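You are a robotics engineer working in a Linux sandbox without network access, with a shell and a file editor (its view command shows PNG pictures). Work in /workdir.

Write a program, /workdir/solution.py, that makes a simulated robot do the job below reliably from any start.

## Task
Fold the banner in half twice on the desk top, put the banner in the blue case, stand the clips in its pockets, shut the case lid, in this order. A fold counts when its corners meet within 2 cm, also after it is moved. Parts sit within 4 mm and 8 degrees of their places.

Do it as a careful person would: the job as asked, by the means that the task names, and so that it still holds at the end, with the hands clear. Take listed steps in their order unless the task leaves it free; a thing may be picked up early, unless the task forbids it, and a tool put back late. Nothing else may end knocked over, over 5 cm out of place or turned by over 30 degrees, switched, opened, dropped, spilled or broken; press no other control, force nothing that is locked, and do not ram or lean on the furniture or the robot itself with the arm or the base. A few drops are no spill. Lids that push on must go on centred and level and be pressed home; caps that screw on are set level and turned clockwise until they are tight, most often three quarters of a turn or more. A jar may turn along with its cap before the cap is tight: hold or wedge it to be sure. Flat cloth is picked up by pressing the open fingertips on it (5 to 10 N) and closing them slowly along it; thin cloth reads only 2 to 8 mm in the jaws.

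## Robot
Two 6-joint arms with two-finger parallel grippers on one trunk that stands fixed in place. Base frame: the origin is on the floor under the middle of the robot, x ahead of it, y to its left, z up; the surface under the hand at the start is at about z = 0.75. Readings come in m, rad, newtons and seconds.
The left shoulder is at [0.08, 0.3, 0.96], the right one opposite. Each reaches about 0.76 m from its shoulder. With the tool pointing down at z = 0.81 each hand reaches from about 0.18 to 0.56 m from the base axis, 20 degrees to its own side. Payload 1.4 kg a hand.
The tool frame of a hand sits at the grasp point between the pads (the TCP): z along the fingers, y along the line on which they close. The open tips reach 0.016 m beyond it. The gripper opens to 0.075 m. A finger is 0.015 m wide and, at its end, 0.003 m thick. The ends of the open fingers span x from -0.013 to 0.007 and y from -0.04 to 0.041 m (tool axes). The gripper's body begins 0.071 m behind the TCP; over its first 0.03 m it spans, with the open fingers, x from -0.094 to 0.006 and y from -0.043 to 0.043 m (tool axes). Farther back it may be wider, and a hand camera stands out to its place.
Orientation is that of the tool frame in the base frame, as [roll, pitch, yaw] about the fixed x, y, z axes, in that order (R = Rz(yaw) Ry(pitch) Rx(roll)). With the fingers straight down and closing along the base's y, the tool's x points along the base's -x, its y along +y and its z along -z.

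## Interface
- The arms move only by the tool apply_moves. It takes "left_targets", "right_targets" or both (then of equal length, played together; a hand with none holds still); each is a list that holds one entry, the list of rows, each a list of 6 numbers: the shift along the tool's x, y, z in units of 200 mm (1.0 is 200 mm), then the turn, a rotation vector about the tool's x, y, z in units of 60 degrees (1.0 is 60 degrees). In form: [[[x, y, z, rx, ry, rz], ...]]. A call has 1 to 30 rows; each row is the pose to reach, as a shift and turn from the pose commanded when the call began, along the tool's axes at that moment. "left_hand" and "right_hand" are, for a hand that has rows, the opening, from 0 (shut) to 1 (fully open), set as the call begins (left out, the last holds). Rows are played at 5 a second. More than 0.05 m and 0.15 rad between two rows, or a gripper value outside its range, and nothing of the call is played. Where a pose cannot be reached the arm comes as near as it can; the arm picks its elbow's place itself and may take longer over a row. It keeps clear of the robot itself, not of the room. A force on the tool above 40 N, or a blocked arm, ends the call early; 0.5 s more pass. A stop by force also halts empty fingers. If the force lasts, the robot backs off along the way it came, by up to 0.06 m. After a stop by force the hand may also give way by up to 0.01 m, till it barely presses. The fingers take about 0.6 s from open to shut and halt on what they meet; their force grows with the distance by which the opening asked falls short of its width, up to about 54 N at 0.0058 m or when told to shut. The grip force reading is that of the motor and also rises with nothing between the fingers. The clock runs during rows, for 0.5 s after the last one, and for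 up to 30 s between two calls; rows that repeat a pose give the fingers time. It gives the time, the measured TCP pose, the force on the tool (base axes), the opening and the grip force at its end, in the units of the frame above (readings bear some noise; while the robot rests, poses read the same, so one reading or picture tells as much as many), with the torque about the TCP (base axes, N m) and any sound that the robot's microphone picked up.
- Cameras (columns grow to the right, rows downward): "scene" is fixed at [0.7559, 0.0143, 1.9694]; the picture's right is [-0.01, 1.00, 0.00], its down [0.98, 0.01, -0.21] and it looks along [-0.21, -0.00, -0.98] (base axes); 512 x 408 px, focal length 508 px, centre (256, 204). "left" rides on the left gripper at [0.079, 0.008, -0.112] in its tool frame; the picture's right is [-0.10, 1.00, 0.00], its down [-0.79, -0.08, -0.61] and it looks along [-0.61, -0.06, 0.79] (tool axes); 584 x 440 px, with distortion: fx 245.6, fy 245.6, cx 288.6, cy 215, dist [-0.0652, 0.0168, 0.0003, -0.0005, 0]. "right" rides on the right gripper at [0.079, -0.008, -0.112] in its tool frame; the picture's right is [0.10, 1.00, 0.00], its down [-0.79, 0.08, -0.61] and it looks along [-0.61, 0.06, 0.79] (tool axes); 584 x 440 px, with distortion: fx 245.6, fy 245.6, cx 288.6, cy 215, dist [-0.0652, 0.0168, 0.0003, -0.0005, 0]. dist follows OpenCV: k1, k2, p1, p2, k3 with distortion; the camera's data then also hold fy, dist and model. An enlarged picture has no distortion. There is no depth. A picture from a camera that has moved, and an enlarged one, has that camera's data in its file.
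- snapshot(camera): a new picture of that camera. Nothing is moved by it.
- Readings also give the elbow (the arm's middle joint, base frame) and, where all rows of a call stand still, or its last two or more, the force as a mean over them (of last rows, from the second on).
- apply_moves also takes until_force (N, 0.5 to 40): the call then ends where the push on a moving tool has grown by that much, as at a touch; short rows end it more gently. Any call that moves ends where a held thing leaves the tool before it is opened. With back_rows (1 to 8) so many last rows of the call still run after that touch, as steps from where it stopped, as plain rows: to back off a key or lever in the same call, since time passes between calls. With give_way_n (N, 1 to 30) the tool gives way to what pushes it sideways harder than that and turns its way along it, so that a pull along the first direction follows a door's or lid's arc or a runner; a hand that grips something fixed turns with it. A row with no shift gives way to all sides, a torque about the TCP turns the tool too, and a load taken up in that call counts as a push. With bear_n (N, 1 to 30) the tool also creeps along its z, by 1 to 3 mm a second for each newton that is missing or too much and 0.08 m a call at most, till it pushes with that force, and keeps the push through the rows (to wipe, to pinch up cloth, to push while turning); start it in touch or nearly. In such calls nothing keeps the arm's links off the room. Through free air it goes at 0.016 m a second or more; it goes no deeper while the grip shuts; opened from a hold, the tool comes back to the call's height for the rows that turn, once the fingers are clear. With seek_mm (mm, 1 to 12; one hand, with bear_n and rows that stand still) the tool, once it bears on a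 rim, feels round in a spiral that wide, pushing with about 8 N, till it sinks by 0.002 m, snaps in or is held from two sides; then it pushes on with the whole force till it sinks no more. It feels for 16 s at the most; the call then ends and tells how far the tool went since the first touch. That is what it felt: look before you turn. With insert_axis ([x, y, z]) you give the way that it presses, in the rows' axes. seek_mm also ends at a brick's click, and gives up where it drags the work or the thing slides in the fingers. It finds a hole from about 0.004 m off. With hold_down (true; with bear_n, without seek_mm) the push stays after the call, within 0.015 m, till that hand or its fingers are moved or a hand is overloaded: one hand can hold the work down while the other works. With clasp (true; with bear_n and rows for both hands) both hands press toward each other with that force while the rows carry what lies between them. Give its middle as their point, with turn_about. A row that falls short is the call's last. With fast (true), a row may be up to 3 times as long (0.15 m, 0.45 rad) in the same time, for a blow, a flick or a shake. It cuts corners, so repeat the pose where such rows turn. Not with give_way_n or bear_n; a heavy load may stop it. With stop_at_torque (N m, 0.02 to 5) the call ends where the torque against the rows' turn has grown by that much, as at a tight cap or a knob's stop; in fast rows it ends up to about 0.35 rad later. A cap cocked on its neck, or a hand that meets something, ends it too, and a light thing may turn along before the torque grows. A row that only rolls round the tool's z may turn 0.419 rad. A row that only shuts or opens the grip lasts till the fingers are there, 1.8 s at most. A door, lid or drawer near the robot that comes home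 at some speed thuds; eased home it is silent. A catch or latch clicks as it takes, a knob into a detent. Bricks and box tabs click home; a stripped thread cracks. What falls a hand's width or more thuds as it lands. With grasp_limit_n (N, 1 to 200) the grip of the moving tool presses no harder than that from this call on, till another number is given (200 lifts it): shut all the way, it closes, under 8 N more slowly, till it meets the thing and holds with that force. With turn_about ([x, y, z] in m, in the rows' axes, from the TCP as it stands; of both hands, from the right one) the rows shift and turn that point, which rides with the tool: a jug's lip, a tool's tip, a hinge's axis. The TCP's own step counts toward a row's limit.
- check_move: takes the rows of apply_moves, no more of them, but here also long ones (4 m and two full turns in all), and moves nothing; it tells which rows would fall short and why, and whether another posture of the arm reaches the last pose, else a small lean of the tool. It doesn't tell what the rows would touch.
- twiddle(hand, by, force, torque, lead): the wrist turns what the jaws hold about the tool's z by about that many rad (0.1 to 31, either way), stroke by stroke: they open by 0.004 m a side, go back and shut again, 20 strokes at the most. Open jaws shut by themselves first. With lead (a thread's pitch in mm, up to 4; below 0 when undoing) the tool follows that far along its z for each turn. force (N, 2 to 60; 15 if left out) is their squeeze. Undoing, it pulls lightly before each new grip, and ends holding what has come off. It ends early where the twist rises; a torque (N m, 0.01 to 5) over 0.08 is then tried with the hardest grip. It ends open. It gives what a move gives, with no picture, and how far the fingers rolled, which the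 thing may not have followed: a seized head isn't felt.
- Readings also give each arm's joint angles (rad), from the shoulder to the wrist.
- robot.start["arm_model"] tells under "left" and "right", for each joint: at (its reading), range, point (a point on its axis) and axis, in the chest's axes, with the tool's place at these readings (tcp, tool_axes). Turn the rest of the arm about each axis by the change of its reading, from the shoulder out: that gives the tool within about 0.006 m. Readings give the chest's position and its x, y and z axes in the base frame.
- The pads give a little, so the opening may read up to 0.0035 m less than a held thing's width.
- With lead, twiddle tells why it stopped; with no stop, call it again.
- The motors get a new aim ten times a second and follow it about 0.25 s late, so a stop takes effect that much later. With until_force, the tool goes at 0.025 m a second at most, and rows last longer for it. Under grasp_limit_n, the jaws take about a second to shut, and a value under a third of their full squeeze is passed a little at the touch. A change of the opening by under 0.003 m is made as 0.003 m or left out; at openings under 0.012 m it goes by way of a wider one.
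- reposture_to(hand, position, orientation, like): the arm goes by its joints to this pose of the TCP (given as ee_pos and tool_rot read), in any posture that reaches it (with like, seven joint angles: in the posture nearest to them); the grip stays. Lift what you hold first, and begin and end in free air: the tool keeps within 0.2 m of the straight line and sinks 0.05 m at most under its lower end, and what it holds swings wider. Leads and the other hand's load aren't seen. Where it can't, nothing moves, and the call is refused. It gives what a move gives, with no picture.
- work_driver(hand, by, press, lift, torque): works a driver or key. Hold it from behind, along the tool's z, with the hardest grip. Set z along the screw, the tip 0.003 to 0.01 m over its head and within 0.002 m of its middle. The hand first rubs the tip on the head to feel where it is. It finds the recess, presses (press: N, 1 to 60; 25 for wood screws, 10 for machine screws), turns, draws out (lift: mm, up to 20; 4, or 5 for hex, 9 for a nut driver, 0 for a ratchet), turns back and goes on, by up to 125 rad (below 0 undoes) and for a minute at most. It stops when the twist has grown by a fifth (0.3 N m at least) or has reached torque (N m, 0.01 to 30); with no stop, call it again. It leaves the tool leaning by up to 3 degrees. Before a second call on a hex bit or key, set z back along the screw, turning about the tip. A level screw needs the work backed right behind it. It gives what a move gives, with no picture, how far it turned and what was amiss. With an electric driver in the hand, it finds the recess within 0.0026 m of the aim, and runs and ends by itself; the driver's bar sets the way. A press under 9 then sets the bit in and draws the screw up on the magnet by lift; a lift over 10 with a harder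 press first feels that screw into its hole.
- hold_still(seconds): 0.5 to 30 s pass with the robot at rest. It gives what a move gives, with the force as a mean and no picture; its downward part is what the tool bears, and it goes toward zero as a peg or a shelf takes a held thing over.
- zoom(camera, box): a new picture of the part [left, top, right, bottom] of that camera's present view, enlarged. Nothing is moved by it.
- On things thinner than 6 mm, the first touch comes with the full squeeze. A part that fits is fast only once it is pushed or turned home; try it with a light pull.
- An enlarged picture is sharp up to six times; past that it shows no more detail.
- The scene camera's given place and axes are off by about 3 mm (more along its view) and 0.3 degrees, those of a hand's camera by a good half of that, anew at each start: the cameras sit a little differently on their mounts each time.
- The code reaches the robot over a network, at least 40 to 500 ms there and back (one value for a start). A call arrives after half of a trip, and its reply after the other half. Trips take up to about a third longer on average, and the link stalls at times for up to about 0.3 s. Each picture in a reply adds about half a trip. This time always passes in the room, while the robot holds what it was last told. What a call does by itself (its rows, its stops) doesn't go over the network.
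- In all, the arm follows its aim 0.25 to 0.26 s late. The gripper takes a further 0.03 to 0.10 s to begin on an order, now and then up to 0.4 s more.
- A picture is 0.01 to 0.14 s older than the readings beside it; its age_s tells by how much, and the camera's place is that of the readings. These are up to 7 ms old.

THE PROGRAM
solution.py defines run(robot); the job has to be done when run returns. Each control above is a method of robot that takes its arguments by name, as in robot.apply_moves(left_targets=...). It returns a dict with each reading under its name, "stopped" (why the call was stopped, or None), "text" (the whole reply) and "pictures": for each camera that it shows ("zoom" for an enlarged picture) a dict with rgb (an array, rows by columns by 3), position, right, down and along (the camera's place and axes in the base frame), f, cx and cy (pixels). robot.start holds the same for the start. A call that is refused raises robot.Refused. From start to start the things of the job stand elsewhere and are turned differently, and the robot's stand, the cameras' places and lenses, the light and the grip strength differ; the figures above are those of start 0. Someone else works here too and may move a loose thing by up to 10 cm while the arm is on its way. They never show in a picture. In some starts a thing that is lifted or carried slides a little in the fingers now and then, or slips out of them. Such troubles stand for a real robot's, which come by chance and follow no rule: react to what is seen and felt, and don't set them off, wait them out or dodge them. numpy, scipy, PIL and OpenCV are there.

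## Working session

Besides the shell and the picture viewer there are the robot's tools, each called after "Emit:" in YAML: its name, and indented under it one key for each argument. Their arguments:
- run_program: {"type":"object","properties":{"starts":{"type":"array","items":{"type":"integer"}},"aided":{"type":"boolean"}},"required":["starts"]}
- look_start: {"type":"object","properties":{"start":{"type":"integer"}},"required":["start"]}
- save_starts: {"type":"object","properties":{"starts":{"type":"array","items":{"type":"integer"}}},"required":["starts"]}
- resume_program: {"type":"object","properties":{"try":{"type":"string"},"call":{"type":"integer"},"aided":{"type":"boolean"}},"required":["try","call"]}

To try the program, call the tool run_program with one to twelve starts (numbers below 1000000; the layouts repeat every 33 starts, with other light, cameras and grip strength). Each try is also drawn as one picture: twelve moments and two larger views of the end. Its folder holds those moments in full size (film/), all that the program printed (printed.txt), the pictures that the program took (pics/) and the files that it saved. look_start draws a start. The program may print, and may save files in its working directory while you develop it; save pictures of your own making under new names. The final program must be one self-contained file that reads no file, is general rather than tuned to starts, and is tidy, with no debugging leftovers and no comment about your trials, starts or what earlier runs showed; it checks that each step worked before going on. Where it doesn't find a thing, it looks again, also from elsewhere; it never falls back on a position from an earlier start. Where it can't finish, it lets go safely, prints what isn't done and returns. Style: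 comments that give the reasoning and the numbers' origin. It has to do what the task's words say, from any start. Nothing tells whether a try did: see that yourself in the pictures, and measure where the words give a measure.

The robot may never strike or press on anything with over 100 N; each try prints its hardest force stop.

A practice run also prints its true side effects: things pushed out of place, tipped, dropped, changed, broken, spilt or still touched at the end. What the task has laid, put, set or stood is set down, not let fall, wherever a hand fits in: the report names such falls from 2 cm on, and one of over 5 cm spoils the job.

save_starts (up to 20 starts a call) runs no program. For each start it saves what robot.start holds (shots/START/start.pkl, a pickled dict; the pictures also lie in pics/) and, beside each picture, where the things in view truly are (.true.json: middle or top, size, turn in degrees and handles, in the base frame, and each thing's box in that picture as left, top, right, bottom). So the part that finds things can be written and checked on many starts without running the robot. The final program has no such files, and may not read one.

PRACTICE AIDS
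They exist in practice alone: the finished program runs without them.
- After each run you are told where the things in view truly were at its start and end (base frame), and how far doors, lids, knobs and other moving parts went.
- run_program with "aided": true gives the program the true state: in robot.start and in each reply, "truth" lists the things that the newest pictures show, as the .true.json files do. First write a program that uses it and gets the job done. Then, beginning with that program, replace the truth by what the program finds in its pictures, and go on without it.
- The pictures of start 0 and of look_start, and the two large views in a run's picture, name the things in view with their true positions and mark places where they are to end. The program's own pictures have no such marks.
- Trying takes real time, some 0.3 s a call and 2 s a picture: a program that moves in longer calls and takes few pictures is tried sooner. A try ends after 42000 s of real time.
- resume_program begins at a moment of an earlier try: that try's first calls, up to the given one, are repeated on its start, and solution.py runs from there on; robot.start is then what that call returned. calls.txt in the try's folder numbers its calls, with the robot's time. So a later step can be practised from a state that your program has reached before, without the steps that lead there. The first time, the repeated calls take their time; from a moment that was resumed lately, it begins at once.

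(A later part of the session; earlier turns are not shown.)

```bash
cd /workdir; cat src/60_fold.py src/65_stow.py src/90_run.py
```

```text
# ---------------------------------------------------------------------------------------------
# Folding
# ---------------------------------------------------------------------------------------------

OVERDRAW = 0.03  # the folded banner is drawn on by this much while it is laid down, which pulls it straight
CREASE_IN = 0.009  # the fingers' middle keeps this far inside the crease, so that they take it and not the upper layer alone
RIDGE_RISE = 0.0045  # of the fingertips over the flat cloth, which they must not drag along
RIDGE_INSETS = {"left": 0.012, "right": 0.018}  # of the hands' places from the ridge's ends
# Shut on a ridge, the jaws read 1.7 to 2 mm for its outer layer or the crease, 3 mm for both layers, 12 mm if its top is flat.
RIDGE_GAPS, WEDGED = {"left": 0.0011, "right": 0.0024}, 0.007
SLIDING_GAP = 0.018  # loose round the packet's crease, yet too narrow for it to fall over
LEANS = np.arange(0, 0.76, 0.15)


class Astride:
    """A way for a hand to stand astride a ridge of the cloth, this far along the ridge's lane.

    Two hands on one ridge are so near each other that they have to tilt apart along it and to lean to their own sides.
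    """

    def __init__(self, hand, ridge, ahead, opening, tilt, lean):
        self.hand, self.ridge, self.ahead, self.opening, self.tilt, self.lean = hand, ridge, ahead, opening, tilt, lean
        self.axes = yawed(ridge.slant) @ turn([-SIDE[hand] * lean, 0, 0]) @ tool(0, tilt)
        # Where the right hand leans, its higher finger may pass over the inner layer.
        self.cost = (8 if hand == "right" else 1) * lean + 0.4 * abs(tilt)
        self.floor, self.height = 0.0, RIDGE_RISE  # of the flat cloth as this hand feels it, and of the fingertips

    def leaning(self, more):
        return Astride(self.hand, self.ridge, self.ahead, self.opening, self.tilt, self.lean + more)

    def pose(self, height, shut=0.0, back=0.0):
        """The pose with the lowest corner of the fingertips this far above the desk, once they have shut by that share."""
        corner = (1 - shut) * self.opening / 2 * abs(self.axes[2, 1]) + 0.007 * abs(self.axes[2, 0])
        return at(self.ridge.point(self.ahead - back), height + corner) - TIP * self.axes[:, 2], self.axes


class Folder(Spreader):
    """Each fold: pinch a pleat at both ends of its line and lift it, so that the halves hang down alike, then lay them down.

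    The corners are never gripped: they hang free and trail side by side.
    """

    def drawing_up(self, grasp, lane):
        """Stations that let the hanging halves down before the desk's edge, draw them up over it and round into a lane.

        Set down on the desk's top instead, the lower half's edge would often be tucked under.
        """
        drop, inside = grasp.drop, np.sign(lane.slant) * (grasp.span / 2 + PLEAT_INSET)
        pivot = lane.point(-OVERDRAW, inside)
        slants = np.linspace(0, lane.slant, 1 + int(np.ceil(abs(lane.slant) / 0.3)))
        arc = [Lane(pivot - inside * across(heading(slant)), slant) for slant in slants]
        brink = self.edge - arc[0].origin[0]
        # Where the gap before the desk is narrow, the hands lean away from the robot's beam.
        lean = 10 * max(0.0, BEAM_X + 0.045 - self.edge + self.overhang)
        over = [(brink - self.overhang, drop + 0.04, lean), (brink - self.overhang, drop - 0.04, lean), (brink + 0.3 * drop, drop - 0.045)]
        # The heights follow the curve in which a dragged cloth hangs.
        down = [(0.82 * drop - OVERDRAW / 2, 0.42 * drop), (drop - 0.012, 0.025), (drop, 0.012)]
        return ([(arc[0], *station) for station in over] + [(way, 0.58 * drop, 0.68 * drop) for way in arc]
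                + [(lane, *station) for station in down])

    def best_fold_lane(self, grasp, lanes, onward, least=np.inf):
        def hardest(lane):
            stations = self.drawing_up(grasp, lane)
            return stations[-1], stations[-3], stations[-4]

        return self.best_lane(grasp, lanes, hardest, onward, least)

    def lay_folded(self, grasp, lane):
        """Lift the pleat that both hands hold and lay the halves down in the lane. Returns whether they held on."""
        arms, stations = self.arms, self.drawing_up(grasp, lane)
        # Up on the spot at first, so that neither half is rolled over on the desk.
        spot = self.hands_lane()
        if not (self.hang(grasp, Lane(spot.origin, 0.3 * spot.slant), 0, 0.8 * grasp.drop, 0.12)
                and self.hang(grasp, *stations[0][:3]) and self.carry([arms.aim], wait=5)):
            return False
        dbg_halves(self, 'still', stations[0][0])
        return self.carry([grasp.poses(*station) for station in stations[1:]], 0.1)

    def fold_once(self, sheet):
        """Long side onto long side. Returns the strip if the corners meet, else None."""
        best, least = None, np.inf
        onward = lru_cache(None)(lambda lane: np.mean([pinching_cost(self.ridge_grips(Lane(lane.origin + off, 0.0), SHORT / 2)) for off in (-0.01, 0.01)]))
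        lanes = self.lanes((LONG, LONG), SHORT / 2, [0.0], (0.035, 0.06, 0.09, 0.12))
        for pinches in islice(self.pairs(sheet.on_sides(SHORT / 2), ON_FLAT, PLEAT), 8):
            grasp = Grasp.of(pinches, SHORT / 2 - PLEAT_HEIGHT)
            lane, cost = self.best_fold_lane(grasp, lanes, onward, least - pinching_cost(pinches))
            if lane:
                best, least = (pinches, grasp, lane), cost + pinching_cost(pinches)
        log('plan', best and ([(mm(p.tip.place), round(np.degrees(p.yaw)), p.tilt) for p in best[0]], mm(best[2].origin)), round(least, 1))
        laid = best and self.pinch(best[0], flat=True) and max(map(self.arms.gap, HANDS)) < WEDGED and self.lay_folded(*best[1:])
        if laid:
            dbg_halves(self, 'down', best[2])
            self.release(dict.fromkeys(HANDS, best[2].ahead), 0.04)
        self.let_go()
        strip = laid and self.measure()
        dbg_fold(self, 1, strip, LONG, SHORT / 2)
        return strip if strip and strip.is_neat(LONG, SHORT / 2) else None

    def ways_astride(self, hand, ridge, ahead, opening, tilts, leans):
        """Those that the arm can make, best first."""
        def is_possible(pose):
            return (joint_room(hand, *pose) > 0.08 and off_trunk(hand, pose) > TRUNK_ROOM and off_desk(hand, pose) > 0.008
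                    and self.case.clearance(hand, pose, walls=False) > 0.03)

        ways = [Astride(hand, ridge, ahead, opening, tilt, lean) for tilt, lean in product(tilts, leans)]
        return sorted((way for way in ways if is_possible(way.pose(RIDGE_RISE, 1)) and is_possible(way.pose(0.035))), key=lambda way: way.cost)

    def ridge_grips(self, strip, depth):
        """The best pleat at the middle of a strip's crease and the two hands' ways to take its ridge; empty if there are none."""
        crease = strip.ends(depth + PLEAT_INSET - CREASE_IN)[0]
        pleats = [p for p in self.pinch_choices("left", crease, ON_FLAT, MIDDLE) if abs(p.yaw) < 1]
        ridge = Lane(strip.origin, strip.slant)
        rights = [(right, arm_spheres("right", right.pose(RIDGE_RISE, 1)))
                  for right in self.ways_astride("right", ridge, RIDGE_INSETS["right"], ON_FLAT, LEANS, LEANS[:5])]
        lefts = [(left, [arm_spheres("left", left.pose(*stage)) for stage in ((RIDGE_RISE, 1), (0.03, 0), (0.09, 0))])
                 for left in self.ways_astride("left", ridge, depth - RIDGE_INSETS["left"], ON_FLAT, (-0.3, -0.15, 0, 0.15), LEANS)]
        pairs = [[right, left] for (right, holding), (left, coming) in product(rights, lefts)
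                 if all(between_spheres(holding, stage) > ARM_ROOM for stage in coming)]
        return pleats[:1] + min(pairs, key=pinching_cost) if pleats and pairs else []

    def raise_ridge(self, pleat):
        """Pinch the pleat: the strip's halves swing in, and push up a ridge of both layers right across. Returns whether it held."""
        held = self.pinch([pleat], flat=True) and not self.arms.go("left", pleat.pose(pleat.floor + 0.008, shut=1), speed=0.05)
        if held:
            self.release({"left": np.zeros(2)}, 0.04)
        self.let_go()
        return held

    def take_ridge(self, astride):
        """Shut the fingers on the ridge just above the flat cloth: pressing, they would slide the upper layer over the lower."""
        arms, hand = self.arms, astride.hand
        if self.travel({hand: astride.pose(0.035)}, {hand: astride.opening}, 0.11, wait=1):
            return False
        arms.settle([hand], 0.003, 2)
        dbg_hover(self, hand); log('   hover', hand[0], mm(arms.pose(hand)[0] - arms.aim[hand][0]))
        # The desk is felt for, as the hand's height is known to no better than a centimetre.
        for height in np.arange(0.014, -0.03, -0.005):
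            if arms.go(hand, astride.pose(height), speed=0.1):
                return False
            lag = arms.pose(hand)[0][2] - arms.aim[hand][0][2]
            if lag > 0.007:
                break
        astride.floor, astride.height = height + lag, height + lag + RIDGE_RISE
        return self.shut_on(astride, 3)

    def shut_on(self, astride, tries):
        """Returns whether the fingers have all the ridge's layers between them."""
        arms, hand = self.arms, astride.hand
        for attempt in range(tries):
            if attempt:
                # Too high, the fingers miss the inner layer; too low, they lift the flanks and wedge the top flat.
                astride.height += 0.004 if arms.gap(hand) > WEDGED else -0.002
            arms.go(hand, astride.pose(astride.height), gap=astride.opening, speed=0.05)
            arms.settle([hand], 0.0015, 3)
            dbg_hover(self, hand); log('   risen', mm(astride.height), mm(arms.pose(hand)[0] - arms.aim[hand][0]))
            for shut in np.linspace(0, 1, 1 + int(np.ceil(astride.opening / 0.021)))[1:]:
                arms.play({hand: [astride.pose(astride.height, shut)]}, {hand: (1 - shut) * astride.opening}, wait=int(shut == 1),
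                          grasp_limit_n=30, despite=("left the tool",))
                if shut < 1:
                    arms.settle([hand], 0.0025, 2)
            dbg_hover(self, hand); log('   shut', mm(arms.pose(hand)[0] - arms.aim[hand][0]), arms.gap(hand))
            if RIDGE_GAPS[hand] < arms.gap(hand) < WEDGED:
                return True
            dbg_keel(self, 'miss', astride.ridge)
        return False

    def crease_grip(self, grasp, lane):
        """The right hand's best way to stand astride the middle of the packet's crease, tilted to pass the lid; or None."""
        crease = Lane(lane.point(grasp.drop, grasp.lefts["right"] - RIDGE_INSETS["right"]), lane.slant + np.pi / 2)
        return next(iter(self.ways_astride("right", crease, SHORT / 4, SLIDING_GAP, LEANS[3:], LEANS[:4])), None)

    def ease_of_stowing(self, grasp, lane):
        """What it costs to take the packet by its crease and to steer it into the case, where it lies in a lane."""
        grip = self.crease_grip(grasp, lane)
        aside = lane.point(grasp.drop)[0] - self.case.place[0] - BAY_X
        return grip.cost + 2 * abs(lane.slant + np.pi / 2) + 5 * abs(aside) if grip else np.inf

    def slide_along(self, grip, lane):
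        """Let go of the packet, the right hand staying astride its crease and moving to the middle. Returns whether it got there.

        The crease then still stands upright and can be taken with all its layers. Once it has fallen over, any pinch shifts them.
        """
        arms = self.arms
        self.release({"left": lane.ahead}, 0.04)
        self.park(["left"])
        start = grip.pose(grip.height, back=grip.ahead - RIDGE_INSETS["right"])
        if arms.go("right", start, speed=0.06) or arms.grip({"right": SLIDING_GAP}, wait=2, despite=("left the tool",)):
            return False
        dbg_hover(self, 'right'); dbg_spread(self, 'opened', lane)
        return not arms.go("right", grip.pose(grip.height), speed=0.04, wait=2)

    def check_packet(self, grip, lane):
        """Returns whether the packet's corners lie together, if they show, with the hand at the true middle of its crease.

        Taken off its middle, the packet would trail askew.
        """
        low, high, hand = lane.origin - 0.17, lane.origin + 0.17, fingertips(self.arms.pose("right"))[:2]
        view = BannerView(self.eyes.desk(low, high), low, high)
        if not view.found or not view.seen[lane.local(view.line - lane.origin)[:, 0] < OVERDRAW + 0.08].all():
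            dbg_view(view, self); dbg_spread(self, 'FOLD2 unseen', lane)
            return True
        packet = Sheet(view, lane.slant, hand + 0.028 * lane.ahead)
        dbg_fold(self, 2, packet, SHORT / 2, LONG / 2, 0.012); log('   aside', mm(packet.local(hand - packet.origin)), dbg_print(packet))
        grip.ahead -= np.clip(packet.local(hand - packet.origin)[1], -0.04, 0.04)
        return packet.is_neat(SHORT / 2, LONG / 2, 0.012) and not self.arms.go("right", grip.pose(grip.height), speed=0.04)

    def fold_again(self, strip):
        """One end of the strip onto the other. If the corners meet, returns the right hand's stance at the crease, else None.

        From above, the fingers would catch only the upper layer at the open side. So the pleat is begun at the crease,
        where the layers are one, and stands right across before the hands take it.
        """
        grips = self.ridge_grips(strip, strip.depth)
        if not grips:
            return None
        pleat, right, left = grips
        axes = {"left": tool(np.pi / 2, min(left.tilt, max(right.tilt, 0.45) - 0.75)), "right": tool(np.pi / 2, max(right.tilt, 0.45))}
        grasp = Grasp(axes, dict.fromkeys(HANDS, 0.0), LONG / 2 - PLEAT_HEIGHT).spanning(left.ahead - right.ahead)
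        lanes = self.lanes((SHORT / 2, SHORT / 2), LONG / 2, np.arange(-1.5, -0.5, 0.15), (0.04, 0.07, 0.1))
        lane, cost = self.best_fold_lane(grasp, lanes, lambda lane: self.ease_of_stowing(grasp, lane))
        log('plan', pleat.tilt, mm(right.ridge.point(right.ahead)), [(round(k.tilt, 2), round(float(np.arcsin(k.axes[2, 1])), 2)) for k in (left, right)], lane and (mm(lane.origin), round(lane.slant, 2)), round(cost, 1))
        laid = lane and self.raise_ridge(pleat)
        dbg_keel(self, 'ridge', strip)
        # The robot may reckon the left elbow nearer to the right wrist than it is, and hold it back.
        if laid and self.take_ridge(right) and any(map(self.take_ridge, (left, left.leaning(0.2)))) and self.lay_folded(grasp, lane):
            dbg_halves(self, 'down', lane)
            grip = self.crease_grip(grasp, lane)
            grip.height = right.floor + RIDGE_RISE + LAYER / 2
            if self.slide_along(grip, lane) and self.check_packet(grip, lane):
                return grip
        self.let_go()
        return None
# ---------------------------------------------------------------------------------------------
# Putting the banner in the case
# ---------------------------------------------------------------------------------------------

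STOW_HEIGHT = 0.108
TAIL = 0.18  # how much of the packet trails behind the fingers
TAIL_Y = 0.097  # where the packet's corners come to lie: it is 0.21 m long, in a case of 0.25 m


class Stower(Folder):
    """Takes the packet by the middle of its crease, all layers together, and draws it into the case."""

    def way_in(self, grip):
        """Poses that draw the packet over the wall and down to the floor.

        The hand stays high till the tail has dropped off the rim: lower, the tail would stand up against the wall and flip over.
        It keeps the tilt of its grip, as a tilt would steer the cloth aside.
        """
        case = self.case
        axes = yawed(case.yaw) @ turn([0.2, 0, 0]) @ tool(0, grip.tilt)
        start, rest = case.local(fingertips(grip.pose(0)))[1], TAIL_Y - TAIL
        stations = [(max(start - 0.06, 0.18), 0.075), (0.14, STOW_HEIGHT), (CASE_INSIDE - 0.92 * TAIL, STOW_HEIGHT),
                    (rest + 0.01, 0.06), (rest, 0.028), (rest, CASE_FLOOR + 0.012)]
        return [(case.point([BAY_X, y, height]) - TIP * axes[:, 2], axes) for y, height in stations]

    def draw_in(self, grip):
        if not self.eyes.check_case(self.case):
            self.eyes.find_case(self.eyes.scene())
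        grip.height -= 0.003
        # If need be the outer layer will do, as the inner one lies within it all the way.
        self.shut_on(grip, 2)
        if self.holds("right") and not self.arms.go("right", *self.way_in(grip), speed=[0.1] * 2 + [0.06] * 4) and self.holds("right"):
            dbg_hover(self, 'right'); dbg_spread(self, 'inside', Lane(self.case.place, 0))
            self.release({"right": -0.4 * across(heading(self.case.yaw))}, 0.04)

    def look_at_case(self, *heights):
        """The banner in the case and beside it as if it lay at each of these heights, with its outline in the case's frame."""
        self.park()
        self.locate_case()
        low, high = self.case.place - 0.16, self.case.place + [0.16, 0.28]
        camera = self.eyes.desk(low, high)
        views = [BannerView(camera, low, high, height) for height in heights]
        return [(view, (view.line - self.case.place) @ yawed(self.case.yaw)[:2, :2]) for view in views]

    def is_stowed(self):
        """Whether the banner lies within the rim and clear of the pockets, with its layers still on one another."""
        (view, outline), (_, at_rim) = self.look_at_case(CASE_FLOOR + LAYER, CASE_RIM)
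        dbg_view(view, self)
        if not view.found:
            return False
        width, length = sorted(cv2.minAreaRect(outline.astype(np.float32))[1])
        log('STOWED x', mm([outline[:, 0].min(), outline[:, 0].max()]), 'y', mm([outline[:, 1].min(), outline[:, 1].max()]), 'rim', mm(np.abs(at_rim).max(0)), 'size', mm([width, length]))
        dbg_fold(self, 3, Sheet(view, self.case.yaw - np.pi / 2)); dbg_stowed(self)
        return (outline[:, 0].min() > DIVIDER_X[0] - 0.006 and np.abs(at_rim).max() < CASE_HALF + 0.004
                and abs(width - SHORT / 2) < 0.025 and -0.05 < length - LONG / 2 < 0.025)

    def take_out(self):
        """Lift the banner back onto the desk if any of it is in the case. Returns whether it was."""
        for attempt in range(4):
            [(view, outline)] = self.look_at_case(CASE_FLOOR + LAYER)
            if np.abs(outline).max(1).min(initial=1) > CASE_HALF + 0.01:
                return attempt > 0
            # The hand fits in the middle of the bay, and beside the case.
            x, y, _ = np.moveaxis(self.case.local(view.chart.points), -1, 0)
            free = (abs(x - 0.015) < 0.05) & (abs(y) < 0.06) | (abs(x) < 0.08) & (y > CASE_HALF + 0.07)
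            depth = ndimage.distance_transform_edt(view.mask) * free
            place, ahead = view.chart.points[np.unravel_index(depth.argmax(), depth.shape)][:2], heading(self.case.yaw)
            tip = Tip.side(place - PLEAT_INSET * ahead, ahead)
            if depth.max() > 0 and self.pinch([Pinch("right", tip, self.case.yaw, 0.3, ON_TIP)], flat=True):
                # High enough for the banner to hang clear of the walls, should it fall open.
                self.arms.go("right", *(upright("right", at(place + [-0.05, aside], 0.45), self.case.yaw) for aside in (0, 0.3)))
            self.let_go()
        raise Trouble("the banner lies badly in the case and would not come out")

    def stow(self, grip):
        """Returns whether the packet is in the case. If it is not, the banner is on the desk."""
        self.draw_in(grip)
        if not self.holds("right") and self.is_stowed():
            return True
        self.let_go()
        self.take_out()
        return False

    def pack(self, make_room):
        """Spread, fold twice and stow. Whichever of these goes wrong, the banner is spread out anew."""
        while True:
            sheet = self.spread(make_room)
            self.locate_case()
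            strip = self.fold_once(sheet)
            grip = strip and self.fold_again(strip)
            if grip and self.stow(grip):
                return
# ---------------------------------------------------------------------------------------------
# The job
# ---------------------------------------------------------------------------------------------


def get_ready(crew):
    """Clear the scene camera's view, find the case, and learn from it how far off arms and cameras are."""
    arms = crew.arms
    arms.follow({hand: [raised(arms.aim[hand], 0.04), PARKED[hand]] for hand in HANDS}, 0.4)
    crew.locate_case()
    calibrate(crew.eyes)


def run(robot):
    arms = Arms(robot)
    eyes = Eyes(robot, arms)
    cloth, clips, lid = Stower(arms, eyes), ClipHands(arms, eyes), LidHand(arms, eyes)
    steps = [("find the case", lambda: get_ready(cloth)),
             ("fold the banner twice and put it in the case", lambda: cloth.pack(clips.clear_lane)),
             ("stand the clips in the pockets", clips.stand_clips),
             ("shut the lid", lid.shut_lid)]
    for number, (_, step) in enumerate(steps):
        try:
            step()
        except (Trouble, robot.Refused) as trouble:
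            print(f"Stopped, as {trouble}. Not done: " + "; ".join(name for name, _ in steps[number:]) + ".")
            with suppress(Trouble, robot.Refused):
                if eyes.case:
                    cloth.let_go()
            return
    print("The banner is folded and in the case, the clips stand in the pockets, and the lid is shut.")
```

```bash
cd /workdir; cat src/30_bannerview.py src/48_crew.py
```

```text
# ---------------------------------------------------------------------------------------------
# Seeing the banner
# ---------------------------------------------------------------------------------------------

LONG, SHORT = 0.42, 0.297  # the banner's sides, measured where it lay flat


class Tip:
    """A pointed place of the banner's outline, with the two edges that leave it."""

    def __init__(self, place, edges, index=0):
        self.place, self.edges, self.index = place, edges, index
        self.inward = unit(edges[0] + edges[1])
        self.angle = float(np.arccos(np.clip(edges[0] @ edges[1], -1, 1)))
        self.lack = 0.0  # by how much the cloth falls short of it

    @classmethod
    def square(cls, place, inward):
        return cls(place, [heading(bearing(inward) + side * np.pi / 4) for side in (-1, 1)])

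    @classmethod
    def side(cls, place, inward):
        """A place on a straight edge."""
        tip = cls(place, [-across(inward), across(inward)])
        tip.inward = inward
        return tip


class BannerView:
    """The banner's outline on the desk and the tips of that outline, from one picture."""

    def __init__(self, camera, low, high, height=0.002):
        self.camera = camera
        self.chart = chart = Chart(low, high, height)
        self.tint = camera.sample(np.where(camera.hidden, 0, purpleness(camera.rgb)), chart.points)
        self.hidden = cv2.dilate(camera.sample(camera.hidden.astype(np.uint8), chart.points, 1), disc(4))
        self.hidden[[0, 1, -2, -1]] = self.hidden[:, [0, 1, -2, -1]] = 1
        ground = cv2.morphologyEx((self.tint > 0.3).astype(np.uint8), cv2.MORPH_OPEN, disc(1))
        # The print is too pale to tell from the floor by itself, but it is never far from the ground colour.
        mask = ground | (cv2.morphologyEx(ground, cv2.MORPH_CLOSE, disc(11)) & (self.tint > 0.06))
        labels, count = ndimage.label(ndimage.binary_fill_holes(cv2.morphologyEx(mask, cv2.MORPH_CLOSE, disc(2))))
        sizes = np.bincount(labels.ravel(), minlength=2)[1:]
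        self.mask = labels == 1 + sizes.argmax()
        self.area = sizes.max() * chart.cell**2
        self.found = self.area > 4e-4
        self.tips, self.line = [], np.zeros((0, 2))
        if self.found:
            self.middle = chart.points[self.mask][:, :2].mean(0)
            self.line = self._even(chart.outline(self.mask))
            self.seen = chart.read(self.hidden, self.line) == 0
            self.tips = self._find_tips()

    @staticmethod
    def _even(line):
        """The outline smoothed and with one point for each millimetre."""
        line = ndimage.gaussian_filter1d(line, 1.5, axis=0, mode="wrap")
        line = np.vstack([line, line[:1]])
        run = np.append(0, np.cumsum(np.linalg.norm(np.diff(line, axis=0), axis=1)))
        steps = np.arange(0, run[-1], 0.001)
        return np.column_stack([np.interp(steps, run, line[:, k]) for k in (0, 1)])

    def _find_tips(self):
        line = self.line
        ahead, behind = np.roll(line, -18, 0) - line, np.roll(line, 18, 0) - line
        opening = (np.arctan2(behind[:, 1], behind[:, 0]) - np.arctan2(ahead[:, 1], ahead[:, 0])) % (2 * np.pi)
        sharpest = (opening == ndimage.minimum_filter1d(opening, 31, mode="wrap")) & (opening < np.radians(140))
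        return [self._tip_at(index) for index in np.flatnonzero(sharpest & self.seen)]

    def _tip_at(self, index):
        sides = [self.line[(index + sign * np.arange(5, 26)) % len(self.line)] for sign in (1, -1)]
        edges = [unit(side[10:].mean(0) - side[:10].mean(0)) for side in sides]
        tip = Tip(self.line[index], edges, index)
        if tip.angle > np.radians(150):
            tip.inward = across(unit(edges[0] - edges[1]))
        return tip

    def tip_toward(self, direction):
        """The place of the outline that sticks out farthest in a direction."""
        index = int(np.argmax(self.line @ direction))
        return min([tip for tip in self.tips if norm(tip.place - self.line[index]) < 0.012] or [self._tip_at(index)],
                   key=lambda tip: tip.angle)

    def straight(self, index, steps):
        """A point of the line that fits the outline these steps on from an index, and its direction."""
        part = self.line[(index + steps) % len(self.line)]
        way = np.linalg.svd(part - part.mean(0), full_matrices=False)[2][0]
        return part.mean(0), way * np.sign(way @ (part[-1] - part[0]))

    def corner_toward(self, direction):
        """The corner farthest in a direction, placed where its two edges would meet even if it is turned in."""
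        corner = self.tip_toward(direction)
        for _ in range(2):
            (first, onward), (second, back) = (self.straight(corner.index, sign * np.arange(28, 86)) for sign in (1, -1))
            if abs(onward @ back) < 0.9:
                place = first + onward * np.linalg.solve(np.column_stack([onward, -back]), second - first)[0]
                gaps = np.linalg.norm(self.line - place, axis=1)
                corner = Tip(place, [onward, back], int(gaps.argmin()))
                corner.lack = max(0.0, -cv2.pointPolygonTest(self.line.astype(np.float32), tuple(map(float, place)), True))
        return corner

    def along_edge(self, corner, sign, distance):
        """The place on the outline that far from a corner, counterclockwise if the sign is 1."""
        order = (corner.index + sign * np.arange(len(self.line))) % len(self.line)
        index = order[np.argmax(np.linalg.norm(self.line[order] - corner.place, axis=1) >= distance)]
        return Tip.side(self.line[index], across(self.straight(index, np.arange(-22, 41) * sign)[1] * sign))

    def printed(self, lane, aheads, lefts):
        """The share of the banner that shows print in this part of a lane."""
        local = lane.local(self.chart.points[..., :2] - lane.origin)
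        part = (cv2.erode(self.mask.astype(np.uint8), disc(4)) > 0) & (self.hidden == 0)
        for axis, (low, high) in enumerate((aheads, lefts)):
            part &= (low < local[..., axis]) & (local[..., axis] < high)
        return (self.tint[part] < 0.3).sum() / (part.sum() + 100)


class Lane:
    """A strip of the desk along which the banner is drawn out; its trailing edge comes to rest at the origin."""

    def __init__(self, origin, slant, cost=0.0):
        self.origin, self.slant, self.cost = np.array(origin), slant, cost
        self.ahead, self.left = heading(slant), across(heading(slant))

    @classmethod
    def behind(cls, tips):
        """The lane that starts at an end of the banner, given as its left and right tip."""
        return cls((tips[0].place + tips[1].place) / 2, bearing(tips[0].place - tips[1].place) - np.pi / 2)

    def point(self, ahead, left=0.0):
        return self.origin + ahead * self.ahead + left * self.left

    def local(self, way):
        return np.stack([way @ self.ahead, way @ self.left], -1)

    def sides(self, ahead, width):
        """The places that far ahead on the left and the right edge of a cloth in the lane."""
        return [Tip.side(self.point(ahead, side * width / 2), -side * self.left) for side in (1, -1)]

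    def ends(self, depth, left=0.0):
        """The places on the far and the near edge of a cloth in the lane."""
        return [Tip.side(self.point(depth, left), -self.ahead), Tip.side(self.point(0, left), self.ahead)]


class Sheet(Lane):
    """The banner as a lane of about the given slant that starts between its two near corners.

    Where a hand hides its far edge, a place on that edge is given.
    """

    def __init__(self, view, slant, far=None):
        way = Lane([0, 0], slant)
        self.view, self.near = view, [view.corner_toward(0.8 * side * way.left - way.ahead) for side in (1, -1)]
        lane = Lane.behind(self.near)
        super().__init__(lane.origin, lane.slant)
        self.width = norm(self.near[0].place - self.near[1].place)
        local = self.local(view.line - self.origin)
        self.extent = np.ptp(local, axis=0)
        # The depth in each of five strips, which a layer that sticks out adds to.
        strips = [local[abs(local[:, 1] - share * self.width) < 0.06 * self.width, 0] for share in (0.4, 0.2, 0, -0.2, -0.4)]
        self.depths = np.array([(strip.max() if far is None else self.local(far - self.origin)[0]) - strip.min() if len(strip) else 0.0
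                                for strip in strips])
        self.depth = float(np.median(self.depths))
        log('sheet', mm(self.origin), round(self.slant, 2), 'w', mm(self.width), 'd', mm(self.depths), 'ext', mm(self.extent), 'corners', [(mm(c.lack), round(np.degrees(c.angle))) for c in self.near], 'A', round(view.area, 3))

    def is_neat(self, width, depth, doubt=0.0):
        """Whether its outline is that of a good fold of this size, if its depth is in doubt by so much.

        Layers that are 2 cm apart add as much to the width, or half as much to the depth; a rounded crease takes some off.
        """
        return (width - 0.014 < self.width and self.extent[1] < width + 0.016 and max(corner.lack for corner in self.near) < 0.013
                and depth - 0.022 - doubt < self.depths.min() and self.depths.max() < depth + 0.008 + doubt)

    def on_sides(self, distance):
        """The places on the left and the right edge that far from the near corners."""
        return [self.view.along_edge(corner, sign, distance) for corner, sign in zip(self.near, (-1, 1))]
# ---------------------------------------------------------------------------------------------
# Getting about
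# ---------------------------------------------------------------------------------------------

TRAVEL_HEIGHT = 0.14  # of the TCP, clear of the case's walls, the clips and the crumpled banner


def raised(pose, by):
    return pose[0] + UP * by, pose[1]


class Crew:
    """Arms and eyes together: what every step of the job builds on."""

    def __init__(self, arms, eyes):
        self.arms, self.eyes = arms, eyes

    @property
    def case(self):
        return self.eyes.case

    @property
    def edge(self):
        """The desk's near edge, which the case stands a little way behind."""
        return self.eyes.first_case.place[0] - 0.175

    def route(self, hand, goal, height, pace):
        """Rows to a goal: up, round and down, drawn back toward the robot as far as the open lid requires."""
        start = self.arms.aim[hand]

        def aloft(pose, back):
            point = np.append(pose[0][:2], max(pose[0][2], DESK_Z + height))
            if back == 0:
                return within_reach(hand, (point, pose[1]), ELBOW_BENT)
            out = point[:2] - ARM_ROOT[hand]
            point[:2] -= unit(out) * np.clip(norm(out) - 0.28, 0, back)
            return upright(hand, point, yaw_of(pose[1]))

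        def leg(a, b, speed, between=blend):
            count = int(np.ceil(stride(a, b) / (ROW_TIME * min(speed, pace)) - 0.01))
            return [within_reach(hand, between(a, b, step / count)) for step in range(1, count + 1)]

        best, most = None, -np.inf
        enough = min(0.035, *(self.case.clearance(hand, pose, walls=False) - 0.003 for pose in (start, goal)))
        for back in (0, 0.06, 0.12, 0.2, 0.3):
            corners = [start, aloft(start, 0), aloft(start, back), aloft(goal, back), aloft(goal, 0), goal]
            # The arm trails its rows and so cuts corners, which matters most on the way up and down.
            rows = leg(*corners[0:2], 0.22) + leg(*corners[1:3], 0.3)
            rows += leg(*corners[2:4], 0.42, lambda a, b, share: swung(hand, a, b, share))
            rows += leg(*corners[3:5], 0.3) + leg(*corners[4:6], 0.18) + [within_reach(hand, goal)]
            room = min(self.case.clearance(hand, pose, walls=False) for pose in rows)
            if room > most:
                best, most = rows, room
            if room >= enough:
                break
        if most < 0.015: log('TIGHT ROUTE', hand, round(most, 3), round(enough, 3))
        return best

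    def travel(self, goals, gaps=None, height=TRAVEL_HEIGHT, wait=0, pace=0.5):
        rows = {hand: self.route(hand, goal, height, pace) for hand, goal in goals.items()}
        return self.arms.play(self.in_turn(rows) if len(rows) == 2 else rows, gaps, wait)

    def in_turn(self, rows):
        """Both hands' rows, with one hand setting off later if the arms would otherwise meet on the way."""
        def room(rows):
            count = max(map(len, rows.values()))
            return min(between_arms({hand: poses[min(k, len(poses) - 1)] for hand, poses in rows.items()}) for k in range(count))

        orders = [{**rows, hand: [self.arms.aim[hand]] * delay + rows[hand]} for delay in (0, 3, 6, 12, 24) for hand in HANDS]
        return max(orders, key=lambda order: round(min(room(order), ARM_ROOM + 0.01), 2))

    def park(self, hands=HANDS):
        """Draw the hands back; should that be stopped, they go one by one."""
        for group in [hands] + [[hand] for hand in 2 * tuple(hands)]:
            away = {hand: PARKED[hand] for hand in group if stride(self.arms.aim[hand], PARKED[hand]) > 0.01}
            if away:
                self.travel(away)
        for hand in hands:
            if stride(self.arms.aim[hand], PARKED[hand]) > 0.01:
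                raise Trouble(f"the {hand} arm is blocked")
            self.arms.regain(hand)

    def other_views(self):
        """Pictures of the desk from the hands, for what the scene camera doesn't show. They start and end parked."""
        for hand, ys in (("left", (0.55, 0.25)), ("right", (-0.4, -0.1))):
            for y in ys:
                self.arms.go(hand, looking_pose(hand, at([0.25, y], 0.28), at([0.48, y], 0)), speed=0.3, wait=1)
                camera = self.eyes.from_hand(hand)
                self.arms.go(hand, PARKED[hand], speed=0.3)
                yield camera

    def locate_case(self):
        """Find the case: where it was, else anywhere, else with the hands' cameras."""
        eyes = self.eyes
        if self.case and eyes.check_case(self.case):
            return
        if not (eyes.find_case(eyes.scene()) or any(map(eyes.find_case, self.other_views()))):
            raise Trouble("the open case is not to be seen")
```

```bash
cd /workdir; cat src/70_clips.py src/35_clipview.py
```

```text
# ---------------------------------------------------------------------------------------------
# The clips
# ---------------------------------------------------------------------------------------------

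CLIP_GRIP_HEIGHT = 0.016  # of the fingertips over the clip's foot: they stay above the pockets' frame
CLIP_HOVER = 0.045  # from here the hand camera sees all of the clip past the fingers
CLIP_PACE = 0.25  # a clip that slips out at this speed is too slow to topple
# A pocket leaves 1.2 mm a side and the arm hits a place to about 2 mm, so the clip goes in leaning, one corner first.
# Across and along the pocket: the lean, how far from the far walls the corner enters, how far past them the hand aims.
POCKET_LEAN, POCKET_ENTRY, POCKET_OVER = np.array([0.2, 0.16]), 0.005, np.array([0.007, 0.01])
POCKET_PRESS = 0.003  # the hand aims this far under what the clip rides on


class Hold:
    """A way for a hand to hold a clip: the hand's yaw and tilt, and the clip's yaw against the hand's."""

    def __init__(self, hand, yaw, tilt, twist, opening):
        self.hand, self.yaw, self.tilt, self.twist, self.opening = hand, yaw, tilt, twist, opening
        self.high = 0.0  # how much higher than planned the fingers took it

    def pose(self, place, yaw, rise=0.0):
        """The hand's pose when the held clip stands at a place. Tilted fingers reach a little past its middle."""
        axes = tool(yaw, self.tilt)
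        past, lower = (0.006 * self.tilt, 0.004) if self.tilt else (-0.003, 0.0)
        return at(place + past * heading(yaw), CLIP_GRIP_HEIGHT - lower + rise) - TIP * axes[:, 2], axes


class PocketView:
    """A pocket and the held clip as one picture shows both, so that the errors of arm and camera drop out.

    The seat is the shift of the clip's foot from the TCP and its turn, in the tool's axes.
    """

    def __init__(self, floor, axes, seat):
        self.floor, self.axes, self.seat = floor, axes, seat

    def foot(self, pose):
        """Where the clip's foot is against the pocket's floor when the hand has this pose."""
        return (pose[0] + pose[1] @ self.seat[:3] - self.floor) @ self.axes

    def pose(self, yaw, shift, height, lean=(0, 0)):
        """The hand's pose with the clip's foot this far from the pocket's floor, and its top leaning that way."""
        axes = self.axes @ turn(np.append(across(lean), 0)) @ tool(yaw) @ turn(-self.seat[3:])
        return self.floor + self.axes @ np.append(shift, height) - axes @ self.seat[:3], axes


class ClipHands(Crew):
    """Picks clips up, moves them about the desk and stands them in the pockets."""

    def __init__(self, arms, eyes):
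        super().__init__(arms, eyes)
        self.others, self.outline = [], np.zeros((0, 2))  # the clips and the banner that a hand has to keep off

    def survey(self, count):
        """The clips on the desk; if the scene camera shows fewer than so many, the hands' cameras look too."""
        self.park()
        clips = self.eyes.clips()
        for camera in self.other_views() if len(clips) < count else ():
            clips += [new for new in self.eyes.clips(camera)
                      if new.match > 0.6 and all(norm(new.place - clip.place) > 0.035 for clip in clips)]
            if len(clips) >= count:
                break
        return clips

    def room(self, hand, pose, opening):
        """How far fingers, gripper and camera stay from the case and from what lies on the desk, taken as 35 mm high."""
        fingers = [[x, side * (opening / 2 + 0.006), 0.008, 0.007] for side in (-1, 1) for x in (-0.008, 0.003)]
        spheres = np.vstack([fingers, HAND_SPHERES[[0, 1, 2, 3, 8, 9]]])
        middles = pose[0] + spheres[:, :3] @ pose[1].T
        things = np.vstack([self.outline] + [other.solid().edges()[0][:, :2] for other in self.others])
        level = np.linalg.norm(middles[:, None, :2] - things, axis=-1).min(1, initial=1)
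        gaps = np.hypot(level, np.maximum(middles[:, 2] - DESK_Z - 0.035, 0)) - spheres[:, 3]
        return min(gaps.min(), self.case.clearance(hand, pose), off_trunk(hand, pose))

    def hold_for(self, hand, clip, then=None):
        """The best way to take a clip, with which the hand can also stand it at the place then; None if there is none.

        The right hand takes it as the pockets need it: upright and across its width.
        """
        out, best, least = outward(hand, clip.place), None, np.inf
        ways = product(range(4), (0, -0.25, 0.25, -0.5, 0.5), np.arange(0, 0.91, 0.1))
        for quarter, off, tilt in ways if hand == "left" else product((0, 2), [0], [0]):
            yaw = out + wrap(clip.yaw + quarter * np.pi / 2 + off - out)
            cost = 1.2 * (quarter % 2) + 4 * abs(off) + 2 * tilt + 0.3 * abs(yaw - out)
            if cost > least or abs(yaw - out) > MOST_TWIST:
                continue
            width = 2 * (CLIP_HALF[0] * abs(np.sin(yaw - clip.yaw)) + CLIP_HALF[1] * abs(np.cos(yaw - clip.yaw)))
            hold = Hold(hand, yaw, tilt, quarter * np.pi / 2, width + (0.01 if clip.foot > 0 else 0.018))
            poses = [hold.pose(clip.place, yaw)] + ([] if then is None else [hold.pose(then, outward(hand, then))])
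            if min(joint_room(hand, *pose, elbow=0) for pose in poses) > 0.05:
                cost += 200 * max(0.0, 0.008 - self.room(hand, poses[0], hold.opening)) - 4 * min(joint_room(hand, *poses[0]) - 0.1, 0)
                if cost < least:
                    best, least = hold, cost
        return best

    def sight(self, hand, clip):
        """The clip nearest to an expected one as the hand's camera shows it, or None."""
        camera = self.eyes.from_hand(hand)
        patches = [patch for patch in orange_patches(camera) if norm(patch[0] - clip.place) < 0.15]
        if not patches:
            return None
        seen = fit_clip(camera, *min(patches, key=lambda patch: norm(patch[0] - clip.place)), clip.foot, 0.005)
        log('sight', hand[0], mm(seen.place - clip.place), round(np.degrees(seen.yaw)), 'foot', mm(seen.foot), round(seen.match, 2))
        return seen if seen.match > 0.45 else None

    def pick(self, hand, clip, then=None):
        """Returns the hold, or None if the clip wasn't got. It may have been moved meanwhile, so the hand looks first."""
        arms = self.arms
        for _ in range(3):
            self.others = [other for other in self.others if norm(other.place - clip.place) > 0.022]
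            hold = self.hold_for(hand, clip, then)
            if hold is None:
                return None
            self.travel({hand: within_reach(hand, hold.pose(clip.place, hold.yaw, CLIP_HOVER))}, {hand: hold.opening}, wait=1)
            seen = self.sight(hand, clip)
            if seen is None:
                return None
            turned = wrap(seen.yaw - clip.yaw, np.pi)
            if norm(seen.place - clip.place) < 0.02 and abs(turned) < 0.25:
                break
            clip = Clip(*seen.place, seen.yaw, clip.foot)
        else:
            return None
        hold.yaw += turned
        arms.go(hand, within_reach(hand, hold.pose(seen.place, hold.yaw, seen.foot + 0.025)), speed=0.1, wait=1)
        lag = (arms.aim[hand][0] - arms.pose(hand)[0])[:2]
        arms.go(hand, hold.pose(seen.place + lag, hold.yaw, seen.foot), speed=0.06)
        log('pick', hand[0], mm(seen.place), 'yaw', round(np.degrees(hold.yaw)), 'tilt', round(hold.tilt, 1), 'twist', round(hold.twist, 1), 'off', mm(arms.pose(hand)[0] - hold.pose(seen.place, hold.yaw, seen.foot)[0]))
        arms.grip({hand: 0.0}, grasp_limit_n=30)
        hold.high = arms.pose(hand)[0][2] - hold.pose(seen.place, hold.yaw, seen.foot)[0][2]
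        log('gap', arms.gap(hand))
        if self.has_clip(hand):
            return hold
        arms.grip({hand: hold.opening})
        return None

    def has_clip(self, hand):
        return 0.019 < self.arms.gap(hand) < 0.05

    def put(self, hold, place, yaw):
        """Stand the held clip on the desk, with the hand at the given yaw. Returns whether it came along."""
        arms, hand = self.arms, hold.hand
        if self.travel({hand: within_reach(hand, hold.pose(place, yaw, 0.02))}, height=0.09, pace=CLIP_PACE):
            arms.grip({hand: 0.0})
        if not self.has_clip(hand):
            return False
        # Aiming a little into the desk, the soft arm makes sure that the clip stands before the fingers open.
        arms.go(hand, within_reach(hand, hold.pose(place, yaw, 0.012)), hold.pose(place, yaw, hold.high - 0.005), speed=[0.15, 0.05])
        log('put', hand[0], mm(place), 'off', mm(arms.pose(hand)[0] - hold.pose(place, yaw, hold.high)[0]), arms.state[hand + '_force'])
        arms.grip({hand: hold.opening})
        arms.go(hand, within_reach(hand, hold.pose(place, yaw, 0.04)), speed=0.12)
        return True

    def clear_lane(self):
        """Move the clips that stand where the banner has to be spread into a row at the desk top's left end."""
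        side, moved = self.eyes.first_case.place[1], False
        for _ in range(8):
            clips = self.survey(len(POCKET_YS))
            self.outline = self.eyes.banner().line[::5]
            inside = [clip for clip in clips if clip.place[1] < side + 0.72
                      and (clip.place[0] < self.edge + 0.4 or np.linalg.norm(self.outline - clip.place, axis=1).min(initial=1) < 0.05)]
            if not inside:
                break
            clip = max(inside, key=lambda clip: clip.place[1] - clip.place[0])
            self.others = [other for other in clips if other is not clip]
            spots = [np.array([self.edge + x, side + y]) for y in (0.785, 0.86) for x in np.arange(0.045, 0.34, 0.01)]
            spot = next(spot for spot in spots if all(norm(spot - other.place) > 0.068 for other in self.others))
            hold = self.pick("left", clip, spot)
            if hold:
                self.put(hold, spot, outward("left", spot))
            moved = True
        self.outline = self.outline[:0]
        return moved

    def set_out(self, hold):
        """Stand the held clip where the right hand can take it upright. Returns it, or None if it was lost."""
        best, least = None, np.inf
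        for x, y in product(np.arange(0.05, 0.3, 0.02), np.arange(0.21, 0.6, 0.02)):
            place = np.array([self.edge + x, self.case.place[1] + y])
            cost = max(norm(place - ARM_ROOT["right"]) - 0.42, 0) * 20 + norm(place - ARM_ROOT[hold.hand])
            if cost < least and all(norm(place - other.place) > 0.085 for other in self.others):
                # Its length is to point toward the right arm, as far as the hand's yaw allows.
                out = outward(hold.hand, place)
                yaw = out + np.clip(wrap(outward("right", place) + hold.twist - out, np.pi), hold.tilt - 1.3, 1.3 - hold.tilt)
                pose = hold.pose(place, yaw)
                if joint_room(hold.hand, *pose) > 0.1 and self.room(hold.hand, pose, hold.opening) > 0.01:
                    best, least = (place, yaw), cost
        return Clip(*best[0], best[1] - hold.twist) if self.put(hold, *best) else None

    def view_pocket(self, pocket, seat):
        """What the right hand's camera shows of a pocket and the held clip, or None."""
        camera, (point, axes) = self.eyes.from_hand("right"), self.arms.pose("right")
        case = self.eyes.case_from("right", camera)
        if case is None:
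            return None
        screen = CASE_BODY.placed(*case).as_screen()
        seat, _, match = fit_edges(lambda v: (CLIP.placed(point + axes @ v[:3], axes @ turn(v[3:]) @ POINTING_DOWN) + screen, camera),
                                   seat, [0.003, 0.002, 0.002, 0.01, 0.04, 0.01], orangeness(camera.rgb), (14, 7, 4, 3), camera.hidden)
        view = PocketView(case[0] + case[1] @ [POCKET_X, pocket, CASE_FLOOR], case[1], seat)
        log('  seat', (seat[:3] * 1000).round(1), np.degrees(seat[3:]).round(1), round(match, 2), 'off', mm(view.foot((point, axes))))
        dbg_pocket(self, pocket)
        return view if match > 0.35 else None

    def insert(self, hold, pocket, yaw):
        """Stand the clip that the right hand holds in a pocket; yaw is the hand's against the case. Returns whether it is in."""
        arms = self.arms
        seat = np.array([-0.003, 0, TIP + CLIP_GRIP_HEIGHT + hold.high, 0, 0, 0])
        above = self.case.point([POCKET_X, pocket, seat[2] + CASE_RIM + 0.012]), tool(self.case.yaw + yaw)
        if self.travel({"right": above}, height=0.095, wait=1, pace=CLIP_PACE):
            return False
        view = self.view_pocket(pocket, seat)
        # Leaning away from the case's near wall and toward its middle keeps the fingers off the walls.
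        way, half = np.array([1.0, -np.sign(pocket)]), np.array(CLIP_HALF[::-1])
        lean, entry, over = POCKET_LEAN * way, -POCKET_ENTRY * way, POCKET_OVER * way
        # The foot's heights at which the low corner is on the floor, level with the frame, and the high edges rest on the frame.
        down = half @ POCKET_LEAN
        level = down + FRAME_TOP - CASE_FLOOR
        deep, shallow = np.sort(level - (half + POCKET_HALF - POCKET_ENTRY) * POCKET_LEAN)
        # The low corner dips in; sliding on, it meets the pocket's two walls, and the high edges slip off the frame.
        steps = [(entry, shallow, lean), ([over[0], entry[1]], deep, lean), (over * [0.7, 1], deep - 0.002, lean),
                 (0.0012 * way, down, lean), (0 * way, 0, 0 * lean)]
        for attempt in range(4):
            if view is None:
                return False
            if attempt:
                arms.go("right", view.pose(yaw, [0, 0], level + 0.015), speed=0.06)
            arms.go("right", view.pose(yaw, entry, level + 0.012, lean), view.pose(yaw, entry, level + 0.005, lean), speed=0.04, wait=1)
            view = self.view_pocket(pocket, view.seat)
            if view is None:
                return False
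            lag = arms.aim["right"][0] - arms.pose("right")[0]
            for shift, height, leaning in steps:
                point, axes = view.pose(yaw, shift, height - POCKET_PRESS, leaning)
                if arms.go("right", (point + lag, axes), speed=0.025):
                    break
            log('  in', mm(view.foot(arms.pose("right"))), arms.state['right_force'])
            if self.has_clip("right") and view.foot(arms.pose("right"))[2] < 0.004:
                arms.grip({"right": 0.031})
                arms.go("right", raised(arms.aim["right"], 0.05), speed=0.08)
                dbg_seated(self, pocket)
                return True
        return False

    def stand_clips(self):
        """Each clip goes from the left hand over the desk to the right one, which alone reaches all pockets."""
        for _ in range(12):
            self.park()
            self.locate_case()
            filled, astray = self.eyes.clips_at_case()
            # The hand faces the way that its wrist turns most easily, and has the filled pockets behind it.
            side = 1 if outward("right", self.case.point([POCKET_X, 0, 0])) > self.case.yaw else -1
            empty = [pocket for pocket in POCKET_YS[::side] if pocket not in filled]
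            if not empty:
                return
            self.others = astray or self.survey(len(empty))
            if not self.others:
                raise Trouble("a clip is not to be seen")
            clip = min(self.others, key=lambda clip: norm(clip.place - ARM_ROOT["right"]))
            if not astray and norm(clip.place - ARM_ROOT["right"]) > 0.46:
                hold = self.pick("left", min(self.others, key=lambda clip: norm(clip.place - ARM_ROOT["left"])))
                clip = hold and self.set_out(hold)
                self.park()
            hold = clip and self.pick("right", clip)
            if hold and not self.insert(hold, empty[0], side * np.pi / 2) and self.has_clip("right"):
                self.set_out(hold)
        raise Trouble("not all clips would go into the pockets")
# ---------------------------------------------------------------------------------------------
# Seeing the clips
# ---------------------------------------------------------------------------------------------


class Clip:
    """Where a clip stands on the desk; its yaw is that of its length, and counts up to half a turn."""

    def __init__(self, x, y, yaw, foot=0.0):
        self.place, self.yaw, self.foot = np.array([x, y]), yaw, foot
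        self.match = 1.0  # the share of its outline that a picture bore out

    def solid(self):
        return CLIP.placed(at(self.place, self.foot), yawed(self.yaw))

    def corners(self):
        half = np.array([*CLIP_HALF, CLIP_HEIGHT])
        return at(self.place, self.foot) + box_corners(half * [-1, -1, 0], half) @ yawed(self.yaw).T


def orange_patches(camera):
    """The orange patches that are about as large as a clip on the desk would show there, as (place, mask)."""
    orange = ((orangeness(camera.rgb) > 0.5) & ~camera.hidden).astype(np.uint8)
    count, labels, stats, middles = cv2.connectedComponentsWithStats(cv2.morphologyEx(orange, cv2.MORPH_CLOSE, disc(1)))
    patches = []
    for label in range(1, count):
        place = camera.on_plane(middles[label][None], CLIP_HEIGHT / 2)[0]
        expected = cv2.contourArea(cv2.convexHull(camera.pixels(Clip(*place, 0).corners()).astype(np.float32)))
        if 0.3 * expected < stats[label, cv2.CC_STAT_AREA] < 2.5 * expected:
            patches.append((place, labels == label))
    return patches


def fit_clip(camera, place, mask, foot=0.0, foot_doubt=0.001):
    """The clip that shows as this patch."""
    def overlap(yaw):
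        drawn = np.zeros(mask.shape, np.uint8)
        fill_hull(drawn, camera.pixels(Clip(*place, yaw).corners()))
        return (mask & (drawn > 0)).sum() / (mask | (drawn > 0)).sum()

    yaw = max(np.arange(0, np.pi, np.pi / 12), key=overlap)
    size = np.sqrt(mask.sum())
    numbers, _, match = fit_edges(lambda v: (Clip(*v).solid(), camera), [*place, yaw, foot], [0.01, 0.01, 0.3, foot_doubt],
                                  orangeness(camera.rgb), (max(3, size / 6), max(3, size / 12), 3), camera.hidden)
    clip = Clip(*numbers)
    clip.match = match
    return clip


def seated_in(camera, origin, axes, pocket):
    """Whether a picture shows a clip seated in this pocket of the case at that origin and with those axes.

    One that sits on the frame or leans would show 4 mm or more off the middle, or with another outline.
    """
    screen = CASE_BODY.placed(origin, axes).as_screen()

    def build(off):
        return CLIP.placed(origin + axes @ [POCKET_X + off[0], pocket + off[1], CASE_FLOOR], axes @ yawed(np.pi / 2 + off[2])) + screen, camera

    off, _, match = fit_edges(build, np.zeros(3), [0.002, 0.002, 0.05], orangeness(camera.rgb), (7, 4, 3), camera.hidden)
    log('  seated', pocket, (off[:2] * 1000).round(1), round(np.degrees(off[2])), round(match, 2))
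    return np.abs(off[:2]).max() < 0.0035 and abs(off[2]) < 0.12 and match > 0.4
```

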